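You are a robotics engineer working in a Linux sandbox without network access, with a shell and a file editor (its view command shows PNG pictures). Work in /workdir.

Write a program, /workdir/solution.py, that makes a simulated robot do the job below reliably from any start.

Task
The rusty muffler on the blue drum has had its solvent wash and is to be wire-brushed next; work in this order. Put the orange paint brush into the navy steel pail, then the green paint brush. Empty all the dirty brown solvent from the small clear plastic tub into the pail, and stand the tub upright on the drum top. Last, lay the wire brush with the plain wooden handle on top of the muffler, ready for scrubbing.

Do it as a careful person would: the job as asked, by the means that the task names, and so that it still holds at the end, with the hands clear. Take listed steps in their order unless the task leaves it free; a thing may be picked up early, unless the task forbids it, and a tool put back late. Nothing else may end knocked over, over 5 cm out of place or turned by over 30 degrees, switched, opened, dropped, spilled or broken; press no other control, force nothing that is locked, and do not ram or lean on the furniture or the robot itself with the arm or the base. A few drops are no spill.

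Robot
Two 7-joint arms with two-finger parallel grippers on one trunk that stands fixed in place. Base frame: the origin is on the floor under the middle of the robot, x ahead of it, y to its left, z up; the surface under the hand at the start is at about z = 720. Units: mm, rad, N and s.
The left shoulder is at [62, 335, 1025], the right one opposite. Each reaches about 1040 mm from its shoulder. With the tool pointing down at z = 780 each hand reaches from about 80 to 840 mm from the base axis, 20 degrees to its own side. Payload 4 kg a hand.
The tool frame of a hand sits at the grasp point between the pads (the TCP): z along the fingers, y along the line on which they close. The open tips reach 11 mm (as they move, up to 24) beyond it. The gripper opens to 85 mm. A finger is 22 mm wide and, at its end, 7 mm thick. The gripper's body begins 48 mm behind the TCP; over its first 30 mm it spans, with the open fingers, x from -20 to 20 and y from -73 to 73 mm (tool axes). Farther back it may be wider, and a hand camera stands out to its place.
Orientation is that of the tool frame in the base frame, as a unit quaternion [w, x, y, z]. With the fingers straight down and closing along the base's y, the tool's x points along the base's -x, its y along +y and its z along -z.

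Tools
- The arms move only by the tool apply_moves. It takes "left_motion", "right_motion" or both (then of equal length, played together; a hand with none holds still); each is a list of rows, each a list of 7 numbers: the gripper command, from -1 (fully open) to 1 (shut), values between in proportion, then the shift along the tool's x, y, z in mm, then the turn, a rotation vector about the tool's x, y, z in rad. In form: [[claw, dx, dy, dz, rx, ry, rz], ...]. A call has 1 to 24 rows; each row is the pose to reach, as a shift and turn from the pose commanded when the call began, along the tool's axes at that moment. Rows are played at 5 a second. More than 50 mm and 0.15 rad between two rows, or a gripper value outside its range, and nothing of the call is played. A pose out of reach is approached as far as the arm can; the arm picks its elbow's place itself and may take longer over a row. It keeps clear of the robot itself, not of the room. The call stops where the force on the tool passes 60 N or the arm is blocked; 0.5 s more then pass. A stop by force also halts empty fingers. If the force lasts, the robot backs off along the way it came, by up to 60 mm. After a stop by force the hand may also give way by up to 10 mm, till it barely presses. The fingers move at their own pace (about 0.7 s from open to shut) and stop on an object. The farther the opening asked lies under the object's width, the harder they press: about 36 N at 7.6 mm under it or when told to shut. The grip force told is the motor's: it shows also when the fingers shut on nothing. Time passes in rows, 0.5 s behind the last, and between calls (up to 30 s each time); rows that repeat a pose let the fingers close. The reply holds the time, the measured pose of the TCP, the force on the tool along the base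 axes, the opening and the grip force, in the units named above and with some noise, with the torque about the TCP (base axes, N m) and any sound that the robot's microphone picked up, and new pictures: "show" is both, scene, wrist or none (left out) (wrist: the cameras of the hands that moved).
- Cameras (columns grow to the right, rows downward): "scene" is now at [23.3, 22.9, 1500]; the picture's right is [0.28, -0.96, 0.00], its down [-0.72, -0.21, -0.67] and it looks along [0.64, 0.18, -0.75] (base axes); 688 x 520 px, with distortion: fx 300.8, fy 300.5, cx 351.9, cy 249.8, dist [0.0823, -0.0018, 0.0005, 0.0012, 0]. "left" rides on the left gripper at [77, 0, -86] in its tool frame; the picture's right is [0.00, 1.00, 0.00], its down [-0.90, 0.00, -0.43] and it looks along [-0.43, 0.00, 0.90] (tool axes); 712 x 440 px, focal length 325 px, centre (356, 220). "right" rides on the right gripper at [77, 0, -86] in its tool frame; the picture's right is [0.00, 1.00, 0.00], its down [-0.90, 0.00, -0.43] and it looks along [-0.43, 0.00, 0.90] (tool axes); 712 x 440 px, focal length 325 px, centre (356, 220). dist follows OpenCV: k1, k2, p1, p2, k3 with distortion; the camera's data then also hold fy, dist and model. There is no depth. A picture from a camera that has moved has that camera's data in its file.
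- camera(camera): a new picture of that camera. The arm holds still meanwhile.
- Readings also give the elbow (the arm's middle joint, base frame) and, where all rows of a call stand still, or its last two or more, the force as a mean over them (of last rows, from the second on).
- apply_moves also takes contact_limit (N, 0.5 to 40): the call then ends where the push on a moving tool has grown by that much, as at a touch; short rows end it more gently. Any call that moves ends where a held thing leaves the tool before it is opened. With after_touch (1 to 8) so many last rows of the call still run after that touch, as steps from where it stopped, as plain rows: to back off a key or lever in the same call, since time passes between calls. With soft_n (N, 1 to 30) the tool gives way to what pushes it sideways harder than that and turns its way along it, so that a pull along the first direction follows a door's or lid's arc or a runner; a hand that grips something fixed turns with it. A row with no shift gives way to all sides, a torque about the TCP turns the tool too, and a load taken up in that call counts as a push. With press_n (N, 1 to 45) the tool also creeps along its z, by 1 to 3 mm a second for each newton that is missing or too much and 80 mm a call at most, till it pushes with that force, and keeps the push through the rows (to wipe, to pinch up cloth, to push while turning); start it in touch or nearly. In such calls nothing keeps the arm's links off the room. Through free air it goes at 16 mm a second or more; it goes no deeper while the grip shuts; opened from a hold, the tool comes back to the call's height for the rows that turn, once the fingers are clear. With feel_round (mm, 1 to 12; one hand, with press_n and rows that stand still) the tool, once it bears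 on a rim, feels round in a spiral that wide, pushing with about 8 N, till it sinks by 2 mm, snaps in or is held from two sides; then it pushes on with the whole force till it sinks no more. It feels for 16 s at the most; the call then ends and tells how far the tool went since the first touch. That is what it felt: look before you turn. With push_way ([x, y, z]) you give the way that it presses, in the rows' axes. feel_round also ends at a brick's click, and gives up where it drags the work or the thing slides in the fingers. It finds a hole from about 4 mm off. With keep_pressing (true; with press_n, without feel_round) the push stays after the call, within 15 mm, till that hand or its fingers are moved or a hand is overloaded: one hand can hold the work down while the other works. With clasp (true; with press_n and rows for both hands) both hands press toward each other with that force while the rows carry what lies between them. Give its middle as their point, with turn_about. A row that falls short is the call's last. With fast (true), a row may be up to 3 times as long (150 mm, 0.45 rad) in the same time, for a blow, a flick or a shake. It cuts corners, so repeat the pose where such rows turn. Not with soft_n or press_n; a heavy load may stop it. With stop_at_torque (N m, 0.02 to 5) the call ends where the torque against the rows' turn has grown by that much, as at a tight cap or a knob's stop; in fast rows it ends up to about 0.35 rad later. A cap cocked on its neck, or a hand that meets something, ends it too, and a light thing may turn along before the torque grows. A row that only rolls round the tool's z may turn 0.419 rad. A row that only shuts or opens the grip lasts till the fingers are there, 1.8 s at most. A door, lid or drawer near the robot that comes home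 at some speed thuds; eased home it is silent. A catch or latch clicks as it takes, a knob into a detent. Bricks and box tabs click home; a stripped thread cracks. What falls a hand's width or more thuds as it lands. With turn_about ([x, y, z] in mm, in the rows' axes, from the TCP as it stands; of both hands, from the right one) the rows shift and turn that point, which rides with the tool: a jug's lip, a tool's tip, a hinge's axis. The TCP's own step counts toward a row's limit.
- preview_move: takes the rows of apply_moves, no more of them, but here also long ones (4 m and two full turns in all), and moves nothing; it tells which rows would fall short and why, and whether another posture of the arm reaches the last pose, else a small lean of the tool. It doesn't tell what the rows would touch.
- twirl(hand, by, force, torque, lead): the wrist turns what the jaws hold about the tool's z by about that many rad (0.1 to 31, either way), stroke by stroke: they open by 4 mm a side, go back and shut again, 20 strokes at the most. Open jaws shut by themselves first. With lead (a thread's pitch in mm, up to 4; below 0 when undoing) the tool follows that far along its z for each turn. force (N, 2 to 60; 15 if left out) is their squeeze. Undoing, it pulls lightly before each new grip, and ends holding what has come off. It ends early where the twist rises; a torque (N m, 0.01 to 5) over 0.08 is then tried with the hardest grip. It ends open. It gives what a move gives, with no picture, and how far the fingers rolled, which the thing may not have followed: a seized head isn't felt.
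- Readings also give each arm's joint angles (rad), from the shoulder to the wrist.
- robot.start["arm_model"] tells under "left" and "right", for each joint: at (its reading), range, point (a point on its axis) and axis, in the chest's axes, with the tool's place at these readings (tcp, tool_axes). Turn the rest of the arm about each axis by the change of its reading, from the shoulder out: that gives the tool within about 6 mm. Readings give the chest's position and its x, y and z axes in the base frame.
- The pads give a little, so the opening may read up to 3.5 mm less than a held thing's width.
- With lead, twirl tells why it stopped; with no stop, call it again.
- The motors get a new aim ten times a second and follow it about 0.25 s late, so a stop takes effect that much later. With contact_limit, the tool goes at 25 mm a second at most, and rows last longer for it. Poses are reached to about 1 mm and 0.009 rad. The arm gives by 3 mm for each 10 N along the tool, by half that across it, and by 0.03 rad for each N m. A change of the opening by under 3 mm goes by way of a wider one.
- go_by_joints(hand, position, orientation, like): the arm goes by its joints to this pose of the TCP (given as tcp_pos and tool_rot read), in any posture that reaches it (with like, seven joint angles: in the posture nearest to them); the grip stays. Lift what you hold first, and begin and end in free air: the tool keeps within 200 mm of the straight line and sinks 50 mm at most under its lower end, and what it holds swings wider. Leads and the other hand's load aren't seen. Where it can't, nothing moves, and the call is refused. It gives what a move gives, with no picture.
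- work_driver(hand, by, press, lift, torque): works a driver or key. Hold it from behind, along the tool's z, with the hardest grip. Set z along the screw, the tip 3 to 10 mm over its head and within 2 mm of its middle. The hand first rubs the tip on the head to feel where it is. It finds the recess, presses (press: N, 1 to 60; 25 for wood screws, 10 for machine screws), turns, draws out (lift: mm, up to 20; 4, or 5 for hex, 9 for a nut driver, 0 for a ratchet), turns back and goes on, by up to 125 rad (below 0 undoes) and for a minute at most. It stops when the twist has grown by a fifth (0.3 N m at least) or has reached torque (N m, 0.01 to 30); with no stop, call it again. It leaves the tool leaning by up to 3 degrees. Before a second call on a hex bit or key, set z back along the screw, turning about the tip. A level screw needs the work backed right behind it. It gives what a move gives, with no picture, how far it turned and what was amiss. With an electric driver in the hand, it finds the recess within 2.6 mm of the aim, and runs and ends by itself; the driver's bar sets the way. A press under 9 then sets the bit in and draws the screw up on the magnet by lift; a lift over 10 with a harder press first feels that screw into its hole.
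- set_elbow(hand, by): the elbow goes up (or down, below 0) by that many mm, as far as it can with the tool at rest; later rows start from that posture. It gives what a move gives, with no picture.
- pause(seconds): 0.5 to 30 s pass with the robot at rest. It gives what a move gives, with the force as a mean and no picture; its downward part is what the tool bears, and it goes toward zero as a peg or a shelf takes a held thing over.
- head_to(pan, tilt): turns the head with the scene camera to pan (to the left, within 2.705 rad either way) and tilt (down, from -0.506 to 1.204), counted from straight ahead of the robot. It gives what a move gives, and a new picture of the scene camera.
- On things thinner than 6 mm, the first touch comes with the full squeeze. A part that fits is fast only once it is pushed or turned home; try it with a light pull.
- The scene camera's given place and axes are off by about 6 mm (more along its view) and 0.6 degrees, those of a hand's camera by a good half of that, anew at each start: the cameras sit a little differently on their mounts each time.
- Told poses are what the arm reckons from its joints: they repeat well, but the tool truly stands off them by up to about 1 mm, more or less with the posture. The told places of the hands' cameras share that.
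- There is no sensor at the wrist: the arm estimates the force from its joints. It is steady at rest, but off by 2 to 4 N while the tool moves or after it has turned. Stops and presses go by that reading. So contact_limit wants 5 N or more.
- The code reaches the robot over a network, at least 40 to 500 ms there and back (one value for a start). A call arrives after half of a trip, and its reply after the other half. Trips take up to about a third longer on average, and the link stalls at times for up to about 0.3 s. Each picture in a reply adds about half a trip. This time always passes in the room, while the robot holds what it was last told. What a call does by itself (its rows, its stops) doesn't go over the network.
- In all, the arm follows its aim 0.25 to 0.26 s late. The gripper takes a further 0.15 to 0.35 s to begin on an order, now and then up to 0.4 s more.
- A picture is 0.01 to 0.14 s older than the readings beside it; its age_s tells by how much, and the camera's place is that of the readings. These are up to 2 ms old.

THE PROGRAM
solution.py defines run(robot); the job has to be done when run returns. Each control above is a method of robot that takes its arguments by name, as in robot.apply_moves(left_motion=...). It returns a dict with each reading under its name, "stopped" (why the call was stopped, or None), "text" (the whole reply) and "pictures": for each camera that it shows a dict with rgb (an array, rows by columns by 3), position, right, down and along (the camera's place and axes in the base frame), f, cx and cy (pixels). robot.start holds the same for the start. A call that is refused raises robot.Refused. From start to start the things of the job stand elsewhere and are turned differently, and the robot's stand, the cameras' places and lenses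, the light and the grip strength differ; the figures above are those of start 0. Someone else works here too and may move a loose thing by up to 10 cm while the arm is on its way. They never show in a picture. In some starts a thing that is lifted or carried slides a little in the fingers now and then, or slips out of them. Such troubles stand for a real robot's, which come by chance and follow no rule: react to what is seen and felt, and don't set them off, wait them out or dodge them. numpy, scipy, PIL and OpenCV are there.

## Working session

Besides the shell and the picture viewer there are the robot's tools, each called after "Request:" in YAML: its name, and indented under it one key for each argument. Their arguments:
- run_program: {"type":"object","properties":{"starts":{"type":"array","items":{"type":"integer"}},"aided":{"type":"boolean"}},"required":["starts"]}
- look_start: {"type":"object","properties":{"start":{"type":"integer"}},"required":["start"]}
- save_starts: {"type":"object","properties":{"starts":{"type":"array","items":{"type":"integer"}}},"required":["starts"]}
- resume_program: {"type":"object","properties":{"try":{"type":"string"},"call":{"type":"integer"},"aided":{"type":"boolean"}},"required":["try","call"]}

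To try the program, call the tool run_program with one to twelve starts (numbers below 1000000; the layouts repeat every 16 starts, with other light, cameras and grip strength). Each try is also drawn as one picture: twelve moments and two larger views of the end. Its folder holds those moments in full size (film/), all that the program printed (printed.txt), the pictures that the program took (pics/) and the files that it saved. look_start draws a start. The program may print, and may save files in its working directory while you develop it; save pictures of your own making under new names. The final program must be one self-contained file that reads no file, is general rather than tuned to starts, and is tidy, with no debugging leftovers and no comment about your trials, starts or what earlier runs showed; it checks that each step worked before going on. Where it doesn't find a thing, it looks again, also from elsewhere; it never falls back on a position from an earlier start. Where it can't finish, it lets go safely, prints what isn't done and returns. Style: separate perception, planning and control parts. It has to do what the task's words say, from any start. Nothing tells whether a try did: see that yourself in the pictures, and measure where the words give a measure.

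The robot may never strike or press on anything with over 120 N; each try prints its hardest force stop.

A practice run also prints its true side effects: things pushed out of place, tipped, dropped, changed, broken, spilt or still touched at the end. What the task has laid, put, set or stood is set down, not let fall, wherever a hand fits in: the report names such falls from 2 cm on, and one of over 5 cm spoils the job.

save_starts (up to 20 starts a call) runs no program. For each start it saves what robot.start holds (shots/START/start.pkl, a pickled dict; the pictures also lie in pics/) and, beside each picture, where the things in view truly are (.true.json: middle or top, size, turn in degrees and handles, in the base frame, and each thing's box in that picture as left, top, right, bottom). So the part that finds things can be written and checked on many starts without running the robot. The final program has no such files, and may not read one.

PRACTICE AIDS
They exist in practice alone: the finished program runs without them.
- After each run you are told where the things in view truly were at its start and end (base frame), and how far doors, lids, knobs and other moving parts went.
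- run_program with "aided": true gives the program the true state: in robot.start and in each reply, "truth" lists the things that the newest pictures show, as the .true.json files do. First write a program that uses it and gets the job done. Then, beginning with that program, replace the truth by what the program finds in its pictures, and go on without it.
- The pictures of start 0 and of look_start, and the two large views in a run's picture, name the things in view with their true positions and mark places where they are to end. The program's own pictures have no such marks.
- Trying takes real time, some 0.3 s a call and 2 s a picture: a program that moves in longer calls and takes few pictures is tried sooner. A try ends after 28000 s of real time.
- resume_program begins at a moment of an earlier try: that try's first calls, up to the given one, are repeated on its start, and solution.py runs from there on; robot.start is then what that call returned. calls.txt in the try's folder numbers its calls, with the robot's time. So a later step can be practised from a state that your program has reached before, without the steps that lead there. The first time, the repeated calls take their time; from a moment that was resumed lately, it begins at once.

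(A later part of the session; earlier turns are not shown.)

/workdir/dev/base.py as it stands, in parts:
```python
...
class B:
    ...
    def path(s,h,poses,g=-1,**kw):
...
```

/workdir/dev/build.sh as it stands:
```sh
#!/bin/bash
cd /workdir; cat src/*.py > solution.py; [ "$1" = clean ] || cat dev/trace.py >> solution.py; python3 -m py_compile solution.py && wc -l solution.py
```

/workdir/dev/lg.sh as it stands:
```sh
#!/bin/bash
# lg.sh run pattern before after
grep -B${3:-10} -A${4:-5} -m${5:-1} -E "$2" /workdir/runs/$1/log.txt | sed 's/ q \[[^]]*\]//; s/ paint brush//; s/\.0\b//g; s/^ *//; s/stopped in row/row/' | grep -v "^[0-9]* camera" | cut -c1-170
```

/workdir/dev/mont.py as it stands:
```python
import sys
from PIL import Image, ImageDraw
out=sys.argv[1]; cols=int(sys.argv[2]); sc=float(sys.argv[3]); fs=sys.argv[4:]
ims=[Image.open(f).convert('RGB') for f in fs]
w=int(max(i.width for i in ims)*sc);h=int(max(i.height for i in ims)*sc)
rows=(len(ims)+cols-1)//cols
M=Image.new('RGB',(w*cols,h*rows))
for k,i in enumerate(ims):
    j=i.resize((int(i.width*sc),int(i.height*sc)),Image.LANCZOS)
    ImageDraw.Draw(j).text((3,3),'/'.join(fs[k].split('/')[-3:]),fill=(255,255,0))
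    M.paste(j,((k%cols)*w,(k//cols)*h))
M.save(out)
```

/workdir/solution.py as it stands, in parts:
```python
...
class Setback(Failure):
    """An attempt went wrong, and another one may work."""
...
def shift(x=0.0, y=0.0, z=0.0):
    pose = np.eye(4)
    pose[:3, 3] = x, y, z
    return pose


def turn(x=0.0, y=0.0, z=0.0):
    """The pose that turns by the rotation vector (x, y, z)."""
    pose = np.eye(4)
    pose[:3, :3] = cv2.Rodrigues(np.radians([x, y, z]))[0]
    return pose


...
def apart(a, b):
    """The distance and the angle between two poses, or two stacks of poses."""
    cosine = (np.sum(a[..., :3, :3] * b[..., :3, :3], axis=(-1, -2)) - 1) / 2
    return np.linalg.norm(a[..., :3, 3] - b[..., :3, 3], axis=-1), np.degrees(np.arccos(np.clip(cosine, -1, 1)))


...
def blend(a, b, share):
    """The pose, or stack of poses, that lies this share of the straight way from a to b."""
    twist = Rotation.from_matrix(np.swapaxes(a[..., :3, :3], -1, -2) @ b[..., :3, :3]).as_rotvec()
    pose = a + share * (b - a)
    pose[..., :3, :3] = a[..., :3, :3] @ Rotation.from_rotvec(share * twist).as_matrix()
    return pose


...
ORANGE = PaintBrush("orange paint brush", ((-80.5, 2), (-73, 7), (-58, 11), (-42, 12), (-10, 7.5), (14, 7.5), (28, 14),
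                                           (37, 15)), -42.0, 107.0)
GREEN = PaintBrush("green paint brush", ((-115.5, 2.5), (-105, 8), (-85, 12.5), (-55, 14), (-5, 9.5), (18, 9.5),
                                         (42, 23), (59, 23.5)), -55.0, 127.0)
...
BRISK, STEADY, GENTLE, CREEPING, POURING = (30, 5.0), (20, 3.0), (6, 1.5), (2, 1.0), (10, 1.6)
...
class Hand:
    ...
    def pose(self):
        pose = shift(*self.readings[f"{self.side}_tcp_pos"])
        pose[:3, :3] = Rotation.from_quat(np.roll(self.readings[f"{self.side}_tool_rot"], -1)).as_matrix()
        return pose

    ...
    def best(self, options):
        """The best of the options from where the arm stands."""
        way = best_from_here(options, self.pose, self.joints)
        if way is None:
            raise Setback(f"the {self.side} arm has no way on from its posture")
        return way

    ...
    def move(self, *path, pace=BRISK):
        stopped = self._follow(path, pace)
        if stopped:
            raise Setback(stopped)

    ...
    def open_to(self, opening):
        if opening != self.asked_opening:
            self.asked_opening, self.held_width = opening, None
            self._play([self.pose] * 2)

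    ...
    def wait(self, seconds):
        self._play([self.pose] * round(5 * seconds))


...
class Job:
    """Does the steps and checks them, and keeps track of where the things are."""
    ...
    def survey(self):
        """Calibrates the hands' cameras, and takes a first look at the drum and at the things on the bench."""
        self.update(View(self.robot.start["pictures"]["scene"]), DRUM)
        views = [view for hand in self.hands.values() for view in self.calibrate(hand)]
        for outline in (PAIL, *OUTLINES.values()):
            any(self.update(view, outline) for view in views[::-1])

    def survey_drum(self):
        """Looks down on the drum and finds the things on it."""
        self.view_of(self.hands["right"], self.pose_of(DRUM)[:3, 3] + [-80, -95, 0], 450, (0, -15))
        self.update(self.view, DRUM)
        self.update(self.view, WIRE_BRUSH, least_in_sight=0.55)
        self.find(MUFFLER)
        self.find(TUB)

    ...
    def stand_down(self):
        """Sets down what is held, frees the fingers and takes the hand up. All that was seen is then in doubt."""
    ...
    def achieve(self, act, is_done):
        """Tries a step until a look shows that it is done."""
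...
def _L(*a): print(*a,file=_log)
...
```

```bash
cd /workdir && dev/lg.sh 062_start8034 "locate toppled" 0 110 | grep -v "cheapest 1 \|locate wire brush None" | cut -c1-135; python3 dev/mont.py /tmp/m.png 3 0.6 $(ls runs/062_start8034/pics/*.png | tail -12)
```

```text
> locate toppled wire brush None 0.22/0.57 0.1s
> locate toppled wire brush None 0.2s
> cheapest 60 right cost 0.00+0.00 end [645.8 -149.4 1024.9 yaw -9.8 slope -15] 0.0s
> cheapest 4 right cost 0.00+0.00 end [751.7 -16.7 1030 yaw 24.6 slope -30.3] 0.0s
26 436.9 R M2 [751, -16, 1030.4] op 85 f [0.9, -0.2, -1.6] 
27 439.5 R J [645.9, -149.4, 1029.8] op 85 f [1, 0.8, 0.1] 
28 440.5 R M2 [646.2, -149.1, 1025] op 85 f [-0.2, -0.1, 0.1] 
> locate toppled wire brush [742.1 -181.9 748 yaw 59.7 slope -0] 0.89/1.00 0.1s
> cheapest 100 right cost 0.00+0.01 end [682.3 -195.3 994.9 yaw 12.7 slope -15] 0.0s
30 444.3 R J [682.8, -194.9, 1029.6] op 85 f [1.1, 0.2, -0.5] 
31 445.4 R M2 [682, -195.8, 995.2] op 85 f [-0.4, 0, 0.9] 
> locate toppled wire brush [743.2 -176.9 748 yaw 59.4 slope -0] 0.91/1.00 0.1s
33 447.6 R M5 [598.8, -146.3, 957.4] op 85 f [0.4, -1.2, -1.5] 
> locate toppled wire brush None 0.72/1.00 0.1s
> locate toppled wire brush [749.5 -173.6 748 yaw 60.2 slope -0] 0.71/1.00 0.1s
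> cheapest 3000 right cost 2.80+0.07 end [830.2 -9.4 809.9 yaw 49.4 slope -45] 0.7s
> cheapest 4 right cost 0.00+0.29 end [598.8 -146.3 1030 yaw 20.6 slope -31.8] 0.0s
35 450.6 R M3 [598.3, -146, 1029] op 85 f [0.4, 0, -1.3] 
36 457.7 R J [686, -275.1, 1030.4] op 85 f [0.8, 0.8, -0.5] 
37 459.5 R M6 [695.8, -255.2, 872.7] op 85 f [-1, 1.1, 0.1] 
38 461.2 R M2 [695.9, -255.1, 873.4] op 56.6 f [-1.3, 0.6, -0.6] 
> locate toppled wire brush [739.5 -180 756.5 yaw 59.7 slope 1.7] 0.76/1.00 0.1s
40 463 R M4 [711.2, -228.4, 808.7] op 56.6 f [-0.3, 0.6, -0.3] 
> locate toppled wire brush [737.7 -183.8 756.6 yaw 59.5 slope 1.7] 0.70/0.85 0.1s
42 466.5 R F13 [716.3, -220.2, 786.3] op 56.6 f [1.4, 1.1, -0.6] 
43 469.7 R F13 [722, -211, 764.2] op 56.6 f [-1.7, -0.4, 0.3] 
> locate toppled wire brush [737.7 -183.9 756.6 yaw 59.6 slope 1.7] 0.54/0.63 0.1s
45 472.1 R M2 [721.9, -210.6, 764.3] op 14 f [-0.9, 0.1, 0.3] 
T wooden wire brush [738, -166, 747] 59 90 [719, 774]   in hand [22, -9, 45]
46 473.1 R M2 [721.9, -210.6, 764.3] op 14 f [-0.9, -0.1, 0.5] 
> cheapest 25 right cost 0.00+0.04 end [830.2 -9.3 809.9 yaw 49.3 slope -45] 0.0s
47 475.7 R M17 [748.3, -157.6, 855.3] op 0 f [-0.9, 2, 0.3] STOP row 10 (right hand): the held thing left the tool; the commanded pose 
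T wooden wire brush [739, -169, 747] 60 87 [718, 775]   in hand [-86, -1, 68]
!! SETBACK it slipped out of the fingers
48 477.1 R M2 [748.5, -162.2, 854.6] op 16 f [-0.5, 0.1, -0.4] 
> cheapest 4 right cost 0.00+0.02 end [748.5 -162.2 1030 yaw 57.1 slope -43.6] 0.0s
49 479 R M6 [748.5, -162.8, 1030.8] op 16 f [-1.6, -0.6, 0.1] 
> cheapest 45 right cost 0.50+0.00 end [752.8 -15.5 1005.9 yaw 24.8 slope -30] 0.0s
50 484 R J [752.9, -16, 1030] op 16 f [-0.9, -1.2, 0.2] 
51 485.1 R M2 [752.8, -14.7, 1006.4] op 16 f [-1.4, -0.8, 0.7] 
52 487.2 R M2 [752.8, -15, 1006] op 84.6 f [-1.1, -0.8, 0.7] 
> locate muffler [872.7 40.2 754.5 yaw 23.6 slope -0] 0.81/0.95 0.1s
> locate toppled wire brush None 0.08/0.92 0.1s
> cheapest 45 right cost 0.50+0.00 end [753.2 -15.1 1005.9 yaw 24.8 slope -30] 0.0s
> cheapest 4 right cost 0.00+0.00 end [752.8 -15 1030 yaw 24.9 slope -29.7] 0.0s
54 489 R M2 [752.2, -15.3, 1030.6] op 84.6 f [-1, -0.7, -0.9] 
55 489.8 R J [753.4, -14.9, 1029.3] op 84.6 f [-1, -0.9, -1.2] 
56 490.9 R M2 [752.6, -15.5, 1006.5] op 84.6 f [-0.4, -0.1, -0.2] 
> locate muffler [871.7 39.3 754.5 yaw 23.6 slope -0] 0.80/0.95 0.1s
> locate toppled wire brush None 0.24/0.29 0.1s
> locate toppled wire brush None 0.2s
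> cheapest 60 right cost 0.00+0.00 end [682.4 -164 1033.3 yaw -12 slope -15] 0.0s
> cheapest 4 right cost 0.00+0.00 end [752.6 -15.5 1030 yaw 24.6 slope -30.3] 0.0s
58 493.4 R M2 [752.7, -15.3, 1030] op 84.6 f [-0.6, -1.2, -2] 
59 495.9 R J [682.4, -164.4, 1033.2] op 84.6 f [-0.7, -0.9, 0.4] 
> locate toppled wire brush [741.8 -187.2 756.7 yaw 60.7 slope 1.7] 0.87/1.00 0.1s
> cheapest 100 right cost 0.00+0.00 end [682 -200.2 1003.5 yaw 12.2 slope -15] 0.0s
61 499.6 R J [681.6, -200.2, 1029.7] op 84.6 f [0, -1.3, 0.9] 
62 500.7 R M2 [682.3, -199.8, 1003.8] op 84.6 f [-0.8, -1.1, 0.7] 
> locate toppled wire brush [740.3 -188.3 756.7 yaw 60.6 slope 1.7] 0.86/1.00 0.1s
64 502.9 R M5 [597.8, -154.7, 964.8] op 84.6 f [-0.5, -1, -1.5] 
> locate toppled wire brush None 0.62/1.00 0.1s
> locate toppled wire brush [749.1 -172.6 756.2 yaw 61.1 slope 1.7] 0.63/1.00 0.1s
> cheapest 3000 right cost 2.80+0.07 end [830.7 -10.6 809.9 yaw 50.6 slope -45] 0.7s
> cheapest 4 right cost 0.00+0.23 end [597.8 -154.7 1030 yaw 20.2 slope -31.8] 0.0s
66 506 R M3 [597.1, -153.8, 1030.3] op 84.6 f [-0.6, -1.2, -1.5] 
67 513 R J [685, -285.8, 1029.6] op 84.6 f [-0.4, 0.6, -0.2] 
68 514.9 R M6 [697.5, -267.5, 875.5] op 84.6 f [-1.2, 0.2, 1.1] 
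69 516.5 R M2 [697.4, -267.2, 875.4] op 56.2 f [-1.1, -0.4, 1.5] 
> locate toppled wire brush [743.1 -181 756.5 yaw 60.8 slope 2.8] 0.79/1.00 0.1s
71 518.3 R M4 [715.8, -229, 808.9] op 56.2 f [-0.9, -0.1, -0.3] 
> locate toppled wire brush [741.9 -183.5 756.6 yaw 60.8 slope 2.8] 0.64/0.85 0.1s
73 521.8 R F13 [721, -220.6, 786.7] op 56.2 f [-0.1, -0.3, 0.6] 
74 525.1 R F13 [726.7, -210.5, 764.4] op 56.2 f [-0.6, -0.6, 0.3] 
> locate toppled wire brush [742.1 -183.6 756.6 yaw 61.1 slope 2.8] 0.52/0.63 0.1s
76 527.4 R M2 [726.7, -210.6, 764.7] op 14 f [-0.7, -0.3, 0.4] 
T wooden wire brush [740, -169, 747] 60 90 [719, 775]   in hand [20, -9, 42]
77 528.5 R M2 [726.7, -210.6, 764.7] op 14 f [-0.5, -0.3, 0.3] 
> cheapest 25 right cost 0.00+0.04 end [830.9 -10.8 809.9 yaw 50.9 slope -45] 0.0s
78 532.3 R M16 [831.2, -10.9, 854.7] op 14 f [-0.6, 0.9, -1.1] 
T wooden wire brush [852, 28, 839] 50 90 [818, 861]   in hand [20, -8, 42]
> locate muffler [873.4 43.3 754.5 yaw 24.6 slope -0] 0.50/0.63 0.2s
80 536.3 R F15 [832.3, -9.6, 825.6] op 14 f [1.4, 0.4, -0.9] 
```

View /tmp/m.png

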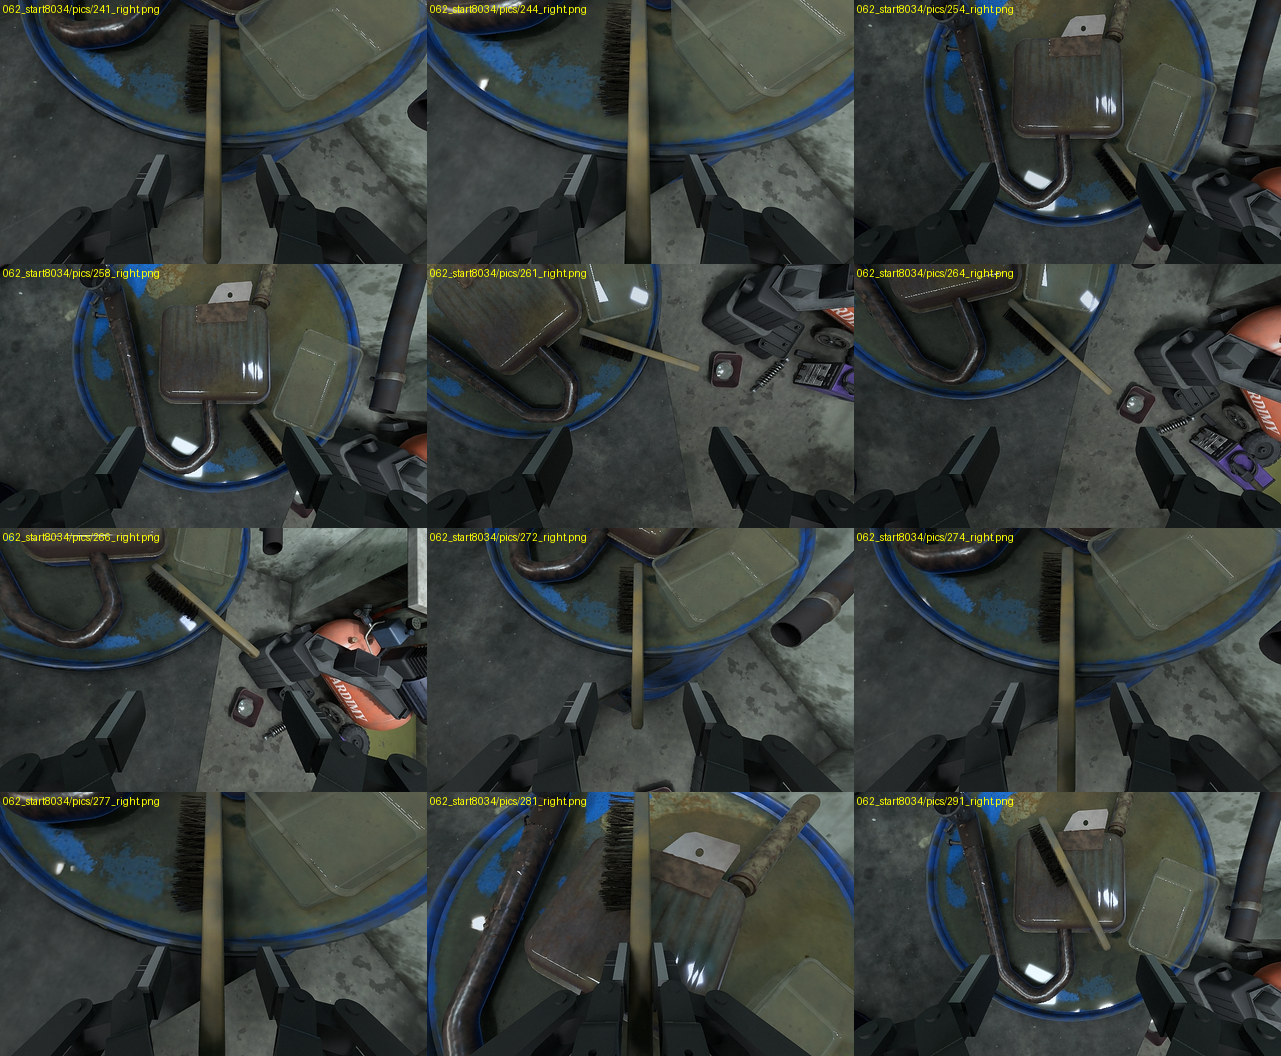

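```bash
cd /workdir && cat > dev/drop_hook.py <<'E'

# ---- practice: let go at random points of the carry
_bring=Job.bring
def _bring2(s,target,options_for):
    h=s.hand
    if _S.setdefault('drops',0)<DROPS and h.held_width>8:
        _S['drops']+=1
        rng=np.random.default_rng(int(abs(h.pose[1,3]*h.pose[0,3])*10))
        way=h.best(options_for(s.seen[target]))
        keys=np.array([h.pose]+way.path[:1-len(way.choice)])
        marks=np.r_[0,np.cumsum(apart(keys[:-1],keys[1:])[0])]
        x=np.interp(rng.uniform(*SHARE)*marks[-1],marks,range(len(marks))); k=int(x)
        p=blend(keys[k],keys[k+1],x-k); tw=rng.uniform(-TILT,TILT,3)
        p=shift(*p[:3,3])@turn(*tw)@shift(*-p[:3,3])@p
        _L('DROP',p[:3,3].round(),tw.round()); print('DROP',p[:3,3].round())
        h.move(*keys[1:k+1],p,pace=STEADY); h.open_to(70.0); h.wait(0.6)
        raise Setback('dropped on purpose')
    return _bring(s,target,options_for)
Job.bring=_bring2
def _run(robot):
    job=Job(robot); job.survey()
    try:
        if WIRE:
            job.survey_drum(); job.achieve(job.lay_wire_brush,job.wire_brush_is_laid)
        else:
            for b in (ORANGE,GREEN):
                _S['drops']=0; job.achieve(partial(job.put_brush,b),partial(job.brush_is_in,b))
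        print('Done')
    except Failure as f: print('FAILED',f)
    job.stand_down()
E
dev/build.sh; cat dev/drop_hook.py >> solution.py; echo 'WIRE,DROPS,SHARE,TILT=True,2,(0.2,0.6),14' >> solution.py
```

```text
1657 solution.py
```

Request:
run_program:
  starts: [9000,9001,9002,9003,9004,9005,9006,9007,9008,9009]
  aided: true

```text
start 9000: the program ran to its end; ended at 387 s after 172 calls; force stops 0; side effects: none; picture: runs/063_start9000/film.png
truly, at the start (base frame, mm): orange paint brush middle [516.0, 45.0, 726.0], turned -94.0 degrees; navy steel pail middle [413.0, 348.0, 795.0], turned -75.0 degrees; green paint brush middle [400.0, -22.0, 726.0], turned -90.0 degrees; clear plastic tub middle [876.0, -115.0, 749.0], turned -89.0 degrees; wooden wire brush middle [707.0, -110.0, 738.0], turned 62.0 degrees; rusty muffler middle [869.0, 136.0, 767.0], turned -66.0 degrees
truly, at the end (base frame, mm): orange paint brush middle [516.0, 45.0, 726.0], turned -94.0 degrees; navy steel pail middle [413.0, 348.0, 795.0], turned -75.0 degrees; green paint brush middle [400.0, -22.0, 726.0], turned -90.0 degrees; clear plastic tub middle [959.0, -90.0, 749.0], turned -94.0 degrees; wooden wire brush middle [850.0, 61.0, 799.0], turned 61.0 degrees; rusty muffler middle [872.0, 137.0, 767.0], turned -63.0 degrees; dirty old bolt middle [858.0, 338.0, 727.0], turned -70.0 degrees
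DROP [720. -89. 848.]
Trying again: dropped on purpose.
DROP [724. -84. 844.]
Trying again: dropped on purpose.
Trying again: the toppled wire brush isn't where it was.
Trying again: it slipped out of the fingers.
Done

start 9001: the program ran to its end; ended at 374 s after 203 calls; force stops 0; side effects: wire brush was dropped, not set down; wooden wire brush was let fall 9 cm into its place; picture: runs/063_start9001/film.png
truly, at the start (base frame, mm): orange paint brush middle [523.0, -56.0, 726.0], turned 74.0 degrees; navy steel pail middle [418.0, 276.0, 795.0], turned -105.0 degrees; green paint brush middle [395.0, -72.0, 726.0], turned -101.0 degrees; clear plastic tub middle [926.0, -115.0, 749.0], turned -89.0 degrees; wooden wire brush middle [757.0, -110.0, 738.0], turned 62.0 degrees; rusty muffler middle [919.0, 136.0, 767.0], turned -66.0 degrees
truly, at the end (base frame, mm): orange paint brush middle [523.0, -56.0, 726.0], turned 74.0 degrees; navy steel pail middle [418.0, 276.0, 795.0], turned -105.0 degrees; green paint brush middle [395.0, -72.0, 726.0], turned -101.0 degrees; clear plastic tub middle [926.0, -115.0, 749.0], turned -89.0 degrees; wooden wire brush middle [761.0, -90.0, 752.0], turned 55.0 degrees; rusty muffler middle [919.0, 136.0, 767.0], turned -66.0 degrees; dirty old bolt middle [908.0, 338.0, 727.0], turned -70.0 degrees; dirty old bolt middle [938.0, 367.0, 727.0], turned -8.0 degrees
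DROP [796. -56. 854.]
Trying again: dropped on purpose.
Trying again: the wire brush isn't where it was.
Trying again: the wire brush isn't where it was.
Trying again: the wire brush isn't where it was.
Trying again: the wire brush isn't where it was.
Trying again: the wire brush isn't where it was.
Trying again: the wire brush isn't where it was.
Trying again: the wire brush isn't where it was.
FAILED the wire brush isn't where it was

start 9002: the program ran to its end; ended at 251 s after 120 calls; force stops 0; side effects: none; picture: runs/063_start9002/film.png
truly, at the start (base frame, mm): orange paint brush middle [550.0, -14.0, 726.0], turned -90.0 degrees; navy steel pail middle [448.0, 253.0, 795.0], turned 94.0 degrees; green paint brush middle [415.0, -74.0, 726.0], turned -124.0 degrees; clear plastic tub middle [926.0, -115.0, 749.0], turned -89.0 degrees; wooden wire brush middle [757.0, -110.0, 738.0], turned 62.0 degrees; rusty muffler middle [919.0, 136.0, 767.0], turned -66.0 degrees
truly, at the end (base frame, mm): orange paint brush middle [550.0, -14.0, 726.0], turned -90.0 degrees; navy steel pail middle [448.0, 253.0, 795.0], turned 94.0 degrees; green paint brush middle [415.0, -74.0, 726.0], turned -124.0 degrees; clear plastic tub middle [931.0, -111.0, 749.0], turned -89.0 degrees; wooden wire brush middle [943.0, 65.0, 799.0], turned 161.0 degrees; rusty muffler middle [919.0, 136.0, 767.0], turned -66.0 degrees; dirty old bolt middle [908.0, 338.0, 727.0], turned -70.0 degrees; dirty old bolt middle [938.0, 367.0, 727.0], turned -8.0 degrees
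DROP [798. -54. 854.]
Trying again: it slipped out of the fingers.
DROP [769. -64. 843.]
Trying again: dropped on purpose.
Done

start 9003: the program ran to its end; ended at 237 s after 116 calls; force stops 0; side effects: none; picture: runs/063_start9003/film.png
truly, at the start (base frame, mm): orange paint brush middle [500.0, -14.0, 726.0], turned -90.0 degrees; navy steel pail middle [347.0, 184.0, 795.0], turned 94.0 degrees; green paint brush middle [350.0, -36.0, 726.0], turned -21.0 degrees; clear plastic tub middle [876.0, -115.0, 749.0], turned -89.0 degrees; wooden wire brush middle [707.0, -110.0, 738.0], turned 62.0 degrees; rusty muffler middle [869.0, 136.0, 767.0], turned -66.0 degrees
truly, at the end (base frame, mm): orange paint brush middle [500.0, -14.0, 726.0], turned -90.0 degrees; navy steel pail middle [347.0, 184.0, 795.0], turned 94.0 degrees; green paint brush middle [350.0, -36.0, 726.0], turned -21.0 degrees; clear plastic tub middle [879.0, -114.0, 749.0], turned -88.0 degrees; wooden wire brush middle [852.0, 68.0, 804.0], turned 45.0 degrees; rusty muffler middle [869.0, 136.0, 767.0], turned -66.0 degrees; dirty old bolt middle [858.0, 338.0, 727.0], turned -70.0 degrees
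DROP [750. -53. 855.]
Trying again: dropped on purpose.
DROP [ 759. -124.  854.]
Trying again: dropped on purpose.
Done

start 9004: the program ran to its end; ended at 232 s after 115 calls; force stops 0; side effects: none; picture: runs/063_start9004/film.png
truly, at the start (base frame, mm): orange paint brush middle [500.0, -14.0, 726.0], turned -90.0 degrees; navy steel pail middle [405.0, 245.0, 795.0], turned 46.0 degrees; green paint brush middle [350.0, -83.0, 726.0], turned 28.0 degrees; clear plastic tub middle [876.0, -115.0, 749.0], turned -89.0 degrees; wooden wire brush middle [707.0, -110.0, 738.0], turned 62.0 degrees; rusty muffler middle [869.0, 136.0, 767.0], turned -66.0 degrees
truly, at the end (base frame, mm): orange paint brush middle [500.0, -14.0, 726.0], turned -90.0 degrees; navy steel pail middle [405.0, 245.0, 795.0], turned 46.0 degrees; green paint brush middle [350.0, -83.0, 726.0], turned 28.0 degrees; clear plastic tub middle [876.0, -115.0, 749.0], turned -89.0 degrees; wooden wire brush middle [844.0, 70.0, 804.0], turned 38.0 degrees; rusty muffler middle [869.0, 136.0, 767.0], turned -66.0 degrees; dirty old bolt middle [858.0, 338.0, 727.0], turned -70.0 degrees
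DROP [734. -68. 855.]
Trying again: dropped on purpose.
DROP [751. -32. 855.]
Trying again: dropped on purpose.
Done

start 9005: the program ran to its end; ended at 276 s after 116 calls; force stops 0; side effects: none; picture: runs/063_start9005/film.png
truly, at the start (base frame, mm): orange paint brush middle [500.0, -14.0, 726.0], turned -90.0 degrees; navy steel pail middle [361.0, 271.0, 795.0], turned 72.0 degrees; green paint brush middle [415.0, -37.0, 726.0], turned 108.0 degrees; clear plastic tub middle [876.0, -114.0, 749.0], turned -89.0 degrees; wooden wire brush middle [707.0, -110.0, 738.0], turned 62.0 degrees; rusty muffler middle [869.0, 136.0, 767.0], turned -66.0 degrees
truly, at the end (base frame, mm): orange paint brush middle [500.0, -14.0, 726.0], turned -90.0 degrees; navy steel pail middle [361.0, 271.0, 795.0], turned 72.0 degrees; green paint brush middle [415.0, -37.0, 726.0], turned 108.0 degrees; clear plastic tub middle [880.0, -117.0, 749.0], turned -88.0 degrees; wooden wire brush middle [843.0, 78.0, 804.0], turned 19.0 degrees; rusty muffler middle [869.0, 136.0, 767.0], turned -66.0 degrees; dirty old bolt middle [858.0, 338.0, 727.0], turned -70.0 degrees
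DROP [718. -90. 836.]
Trying again: dropped on purpose.
DROP [727. -93. 841.]
Trying again: dropped on purpose.
Done

start 9006: the program ran to its end; ended at 221 s after 112 calls; force stops 0; side effects: none; picture: runs/063_start9006/film.png
truly, at the start (base frame, mm): orange paint brush middle [487.0, -88.0, 726.0], turned -81.0 degrees; navy steel pail middle [377.0, 314.0, 795.0], turned -117.0 degrees; green paint brush middle [320.0, 5.0, 726.0], turned 75.0 degrees; clear plastic tub middle [876.0, -115.0, 749.0], turned -89.0 degrees; wooden wire brush middle [707.0, -110.0, 738.0], turned 62.0 degrees; rusty muffler middle [869.0, 136.0, 767.0], turned -66.0 degrees
truly, at the end (base frame, mm): orange paint brush middle [487.0, -88.0, 726.0], turned -81.0 degrees; navy steel pail middle [377.0, 314.0, 795.0], turned -117.0 degrees; green paint brush middle [320.0, 5.0, 726.0], turned 75.0 degrees; clear plastic tub middle [876.0, -115.0, 749.0], turned -89.0 degrees; wooden wire brush middle [847.0, 70.0, 804.0], turned 36.0 degrees; rusty muffler middle [869.0, 136.0, 767.0], turned -66.0 degrees; dirty old bolt middle [858.0, 338.0, 727.0], turned -70.0 degrees
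DROP [749. -53. 855.]
Trying again: dropped on purpose.
DROP [ 679. -134.  854.]
Trying again: dropped on purpose.
Done

start 9007: the program ran to its end; ended at 238 s after 119 calls; force stops 0; side effects: none; picture: runs/063_start9007/film.png
truly, at the start (base frame, mm): orange paint brush middle [447.0, -41.0, 726.0], turned -81.0 degrees; navy steel pail middle [400.0, 259.0, 795.0], turned -87.0 degrees; green paint brush middle [335.0, -53.0, 726.0], turned -83.0 degrees; clear plastic tub middle [876.0, -115.0, 749.0], turned -89.0 degrees; wooden wire brush middle [707.0, -110.0, 738.0], turned 62.0 degrees; rusty muffler middle [869.0, 136.0, 767.0], turned -66.0 degrees
truly, at the end (base frame, mm): orange paint brush middle [447.0, -41.0, 726.0], turned -81.0 degrees; navy steel pail middle [400.0, 259.0, 795.0], turned -87.0 degrees; green paint brush middle [335.0, -53.0, 726.0], turned -83.0 degrees; clear plastic tub middle [877.0, -115.0, 749.0], turned -89.0 degrees; wooden wire brush middle [850.0, 82.0, 799.0], turned 51.0 degrees; rusty muffler middle [869.0, 136.0, 767.0], turned -66.0 degrees; dirty old bolt middle [858.0, 338.0, 727.0], turned -70.0 degrees
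DROP [718. -89. 854.]
Trying again: dropped on purpose.
DROP [765. -54. 854.]
Trying again: dropped on purpose.
Done

start 9008: the program ran to its end; ended at 248 s after 116 calls; force stops 0; side effects: none; picture: runs/063_start9008/film.png
truly, at the start (base frame, mm): orange paint brush middle [550.0, -14.0, 726.0], turned -90.0 degrees; navy steel pail middle [411.0, 376.0, 795.0], turned -142.0 degrees; green paint brush middle [414.0, -25.0, 726.0], turned -126.0 degrees; clear plastic tub middle [926.0, -115.0, 749.0], turned -89.0 degrees; wooden wire brush middle [757.0, -110.0, 738.0], turned 62.0 degrees; rusty muffler middle [919.0, 136.0, 767.0], turned -66.0 degrees
truly, at the end (base frame, mm): orange paint brush middle [550.0, -14.0, 726.0], turned -90.0 degrees; navy steel pail middle [411.0, 376.0, 795.0], turned -142.0 degrees; green paint brush middle [414.0, -25.0, 726.0], turned -126.0 degrees; clear plastic tub middle [926.0, -115.0, 749.0], turned -89.0 degrees; wooden wire brush middle [892.0, 73.0, 804.0], turned 32.0 degrees; rusty muffler middle [919.0, 136.0, 767.0], turned -66.0 degrees; dirty old bolt middle [908.0, 338.0, 727.0], turned -70.0 degrees; dirty old bolt middle [938.0, 367.0, 727.0], turned -8.0 degrees
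DROP [782. -71. 854.]
Trying again: dropped on purpose.
DROP [704. -57. 850.]
Trying again: it slipped out of the fingers.
Done

start 9009: the program ran to its end; ended at 273 s after 109 calls; force stops 0; side effects: none; picture: runs/063_start9009/film.png
truly, at the start (base frame, mm): orange paint brush middle [473.0, -37.0, 726.0], turned -82.0 degrees; navy steel pail middle [347.0, 379.0, 795.0], turned 13.0 degrees; green paint brush middle [400.0, -22.0, 726.0], turned -90.0 degrees; clear plastic tub middle [876.0, -115.0, 749.0], turned -89.0 degrees; wooden wire brush middle [707.0, -110.0, 738.0], turned 62.0 degrees; rusty muffler middle [869.0, 136.0, 767.0], turned -66.0 degrees
truly, at the end (base frame, mm): orange paint brush middle [473.0, -37.0, 726.0], turned -82.0 degrees; navy steel pail middle [347.0, 379.0, 795.0], turned 13.0 degrees; green paint brush middle [400.0, -22.0, 726.0], turned -90.0 degrees; clear plastic tub middle [876.0, -115.0, 749.0], turned -89.0 degrees; wooden wire brush middle [860.0, 56.0, 799.0], turned 55.0 degrees; rusty muffler middle [869.0, 136.0, 767.0], turned -66.0 degrees; dirty old bolt middle [858.0, 338.0, 727.0], turned -70.0 degrees
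DROP [774. -20. 855.]
Trying again: dropped on purpose.
DROP [719. -59. 850.]
Trying again: dropped on purpose.
Done
```

```bash
cd /workdir && grep -E "T clear|T wooden|T rusty|SETBACK|DROP|STOP|locate.*wire brush \[|locate tub" runs/063_start9000/log.txt | sed 's/ q \[[^]]*\]//; s/\.0\b//g; s/^ *//; s/in hand.*//' | cut -c1-120 | sed -n 8,75p; echo; grep -E "T clear|T wooden|SETBACK|DROP|STOP|locate.*wire brush" runs/063_start9001/log.txt | sed 's/ q \[[^]]*\]//; s/\.0\b//g; s/^ *//; s/in hand.*//' | cut -c1-120 | sed -n 10,36p
```

```text
> locate wire brush [705.9 -111.2 751.5 yaw 61.8 slope -0.1] 0.44/0.47 0.1s
T wooden wire brush [708, -110, 738] 62 0 [720, 756]   
DROP [720. -89. 848.] [-4. 11. -9.]
T wooden wire brush [702, -109, 832] 54 11 [794, 871]   
T wooden wire brush [713, -105, 738] 63 0 [720, 756] 
!! SETBACK dropped on purpose
> locate wire brush [713.4 -105.3 751.6 yaw 63.1 slope -0.1] 0.98/1.00 0.1s
> locate wire brush [713.2 -105.4 751.6 yaw 63 slope -0.1] 0.99/1.00 0.1s
> locate wire brush [713.1 -106.1 751.6 yaw 63 slope -0.1] 0.95/1.00 0.1s
> locate wire brush [712.9 -106.4 752 yaw 63.3 slope -0.2] 0.79/0.86 0.1s
> locate wire brush [712.6 -106.5 752 yaw 63.3 slope -0.2] 0.66/0.67 0.1s
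> locate wire brush [711.5 -106.6 752 yaw 62.7 slope -0.2] 0.47/0.49 0.1s
DROP [724. -84. 844.] [ 1. -8.  4.]
T wooden wire brush [718, -105, 818] 68 9 [788, 848]   
T clear plastic tub [893, -120, 749] -92 0 [720, 778] 
T wooden wire brush [791, -125, 743] 89 87 [719, 767] 
!! SETBACK dropped on purpose
> locate toppled wire brush [801.5 -133.5 752 yaw 89.9 slope -0.2] 0.85/1.00 0.1s
> locate toppled wire brush [801.8 -135.3 752 yaw 88.8 slope -0.2] 0.93/1.00 0.1s
> locate toppled wire brush [801.5 -122.9 752 yaw 89.1 slope -0.2] 0.60/1.00 0.1s
> locate toppled wire brush [802.2 -121.4 750.8 yaw 88.8 slope 0.5] 0.89/1.00 0.1s
> locate toppled wire brush [803.2 -78.7 750.8 yaw 88.4 slope 0.5] 0.67/0.83 0.1s
!! SETBACK the toppled wire brush isn't where it was
> locate toppled wire brush [802 -133.6 750.9 yaw 88.8 slope 0.5] 0.89/1.00 0.1s
> locate toppled wire brush [801.7 -135.2 750.9 yaw 88.8 slope 0.5] 0.93/1.00 0.1s
> locate toppled wire brush [801.2 -122.7 750.8 yaw 89.1 slope 0.5] 0.60/1.00 0.1s
> locate toppled wire brush [802.1 -124.3 749.1 yaw 88.7 slope 1.3] 0.88/1.00 0.1s
> locate toppled wire brush [802 -119.5 749 yaw 88.6 slope 1.3] 0.83/0.86 0.1s
> locate toppled wire brush [802.3 -119.5 749 yaw 88.3 slope 1.3] 0.63/0.68 0.1s
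T clear plastic tub [900, -120, 749] -94 0 [720, 778] 
T wooden wire brush [794, -125, 743] 86 85 [719, 767]   
T wooden wire brush [793, -125, 743] 86 85 [719, 767]   
129 295.5 R M15 [815.3, -108.5, 856.2] op 0 f [1.1, 1.2, -0.3] STOP stopped in row 11 (right hand): the held thing left 
T clear plastic tub [907, -117, 749] -95 0 [720, 778] 
T wooden wire brush [803, -143, 745] 84 87 [719, 771] 
T rusty muffler [871, 136, 767] -63 0 [720, 814] 
!! SETBACK it slipped out of the fingers
> locate toppled wire brush [813.9 -146.6 748.9 yaw 84.6 slope 1.3] 0.89/1.00 0.1s
> locate toppled wire brush [813.1 -152.3 749 yaw 84.5 slope 1.3] 0.91/1.00 0.1s
> locate toppled wire brush [814.9 -144.7 748.8 yaw 85.1 slope 1.3] 0.61/1.00 0.1s
> locate toppled wire brush [814.4 -142.3 750.9 yaw 84.3 slope 2.7] 0.90/1.00 0.1s
> locate toppled wire brush [814.7 -136.7 750.7 yaw 84.1 slope 2.7] 0.79/0.84 0.1s
> locate toppled wire brush [814.7 -136.5 750.7 yaw 84.1 slope 2.7] 0.60/0.68 0.1s
T clear plastic tub [959, -90, 749] -94 0 [720, 778] 
T wooden wire brush [821, -145, 745] 72 90 [719, 770]   
T rusty muffler [871, 137, 767] -63 0 [720, 814] 
T wooden wire brush [848, 58, 830] 61 90 [790, 871]   
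T wooden wire brush [848, 58, 830] 61 90 [789, 871]   
T wooden wire brush [850, 60, 810] 61 90 [787, 833]   
164 370 R F16 [822.7, -13.1, 810] op 14 f [0.4, 1, -0.2] STOP stopped in row 11 (right hand): the force on the tool chan
T wooden wire brush [851, 60, 801] 61 89 [784, 817]   
T wooden wire brush [850, 61, 799] 61 89 [781, 817]   
T rusty muffler [872, 137, 767] -63 0 [720, 814] 
> locate toppled wire brush [862.4 56.5 803.5 yaw 61 slope -0] 0.85/1.00 0.1s

T wooden wire brush [789, -81, 838] 60 18 [808, 868]   
T wooden wire brush [761, -90, 752] 55 173 [719, 785] 
!! SETBACK dropped on purpose
> locate wire brush None 0.07/1.00 0.1s
> locate toppled wire brush None 0.08/1.00 0.1s
> locate wire brush None 0.17/0.31 0.1s
> locate wire brush None 0.4s
> locate toppled wire brush None 0.16/0.24 0.1s
> locate toppled wire brush None 0.2s
> locate wire brush None 0.53/1.00 0.1s
> locate wire brush None 0.4s
> locate toppled wire brush None 0.30/1.00 0.1s
> locate toppled wire brush None 0.2s
> locate wire brush None 0.61/1.00 0.1s
> locate wire brush None 0.4s
> locate toppled wire brush None 0.26/1.00 0.1s
> locate toppled wire brush None 0.2s
> locate wire brush None 0.51/0.89 0.1s
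> locate wire brush None 0.5s
> locate toppled wire brush None 0.35/0.88 0.1s
> locate toppled wire brush None 0.2s
> locate wire brush [758.4 -87.1 751.1 yaw 55.9 slope 0.1] 0.54/0.70 0.1s
> locate wire brush None 0.65/1.00 0.1s
> locate toppled wire brush None 0.51/1.00 0.1s
!! SETBACK the wire brush isn't where it was
> locate wire brush None 0.10/1.00 0.1s
> locate toppled wire brush None 0.12/1.00 0.1s
```

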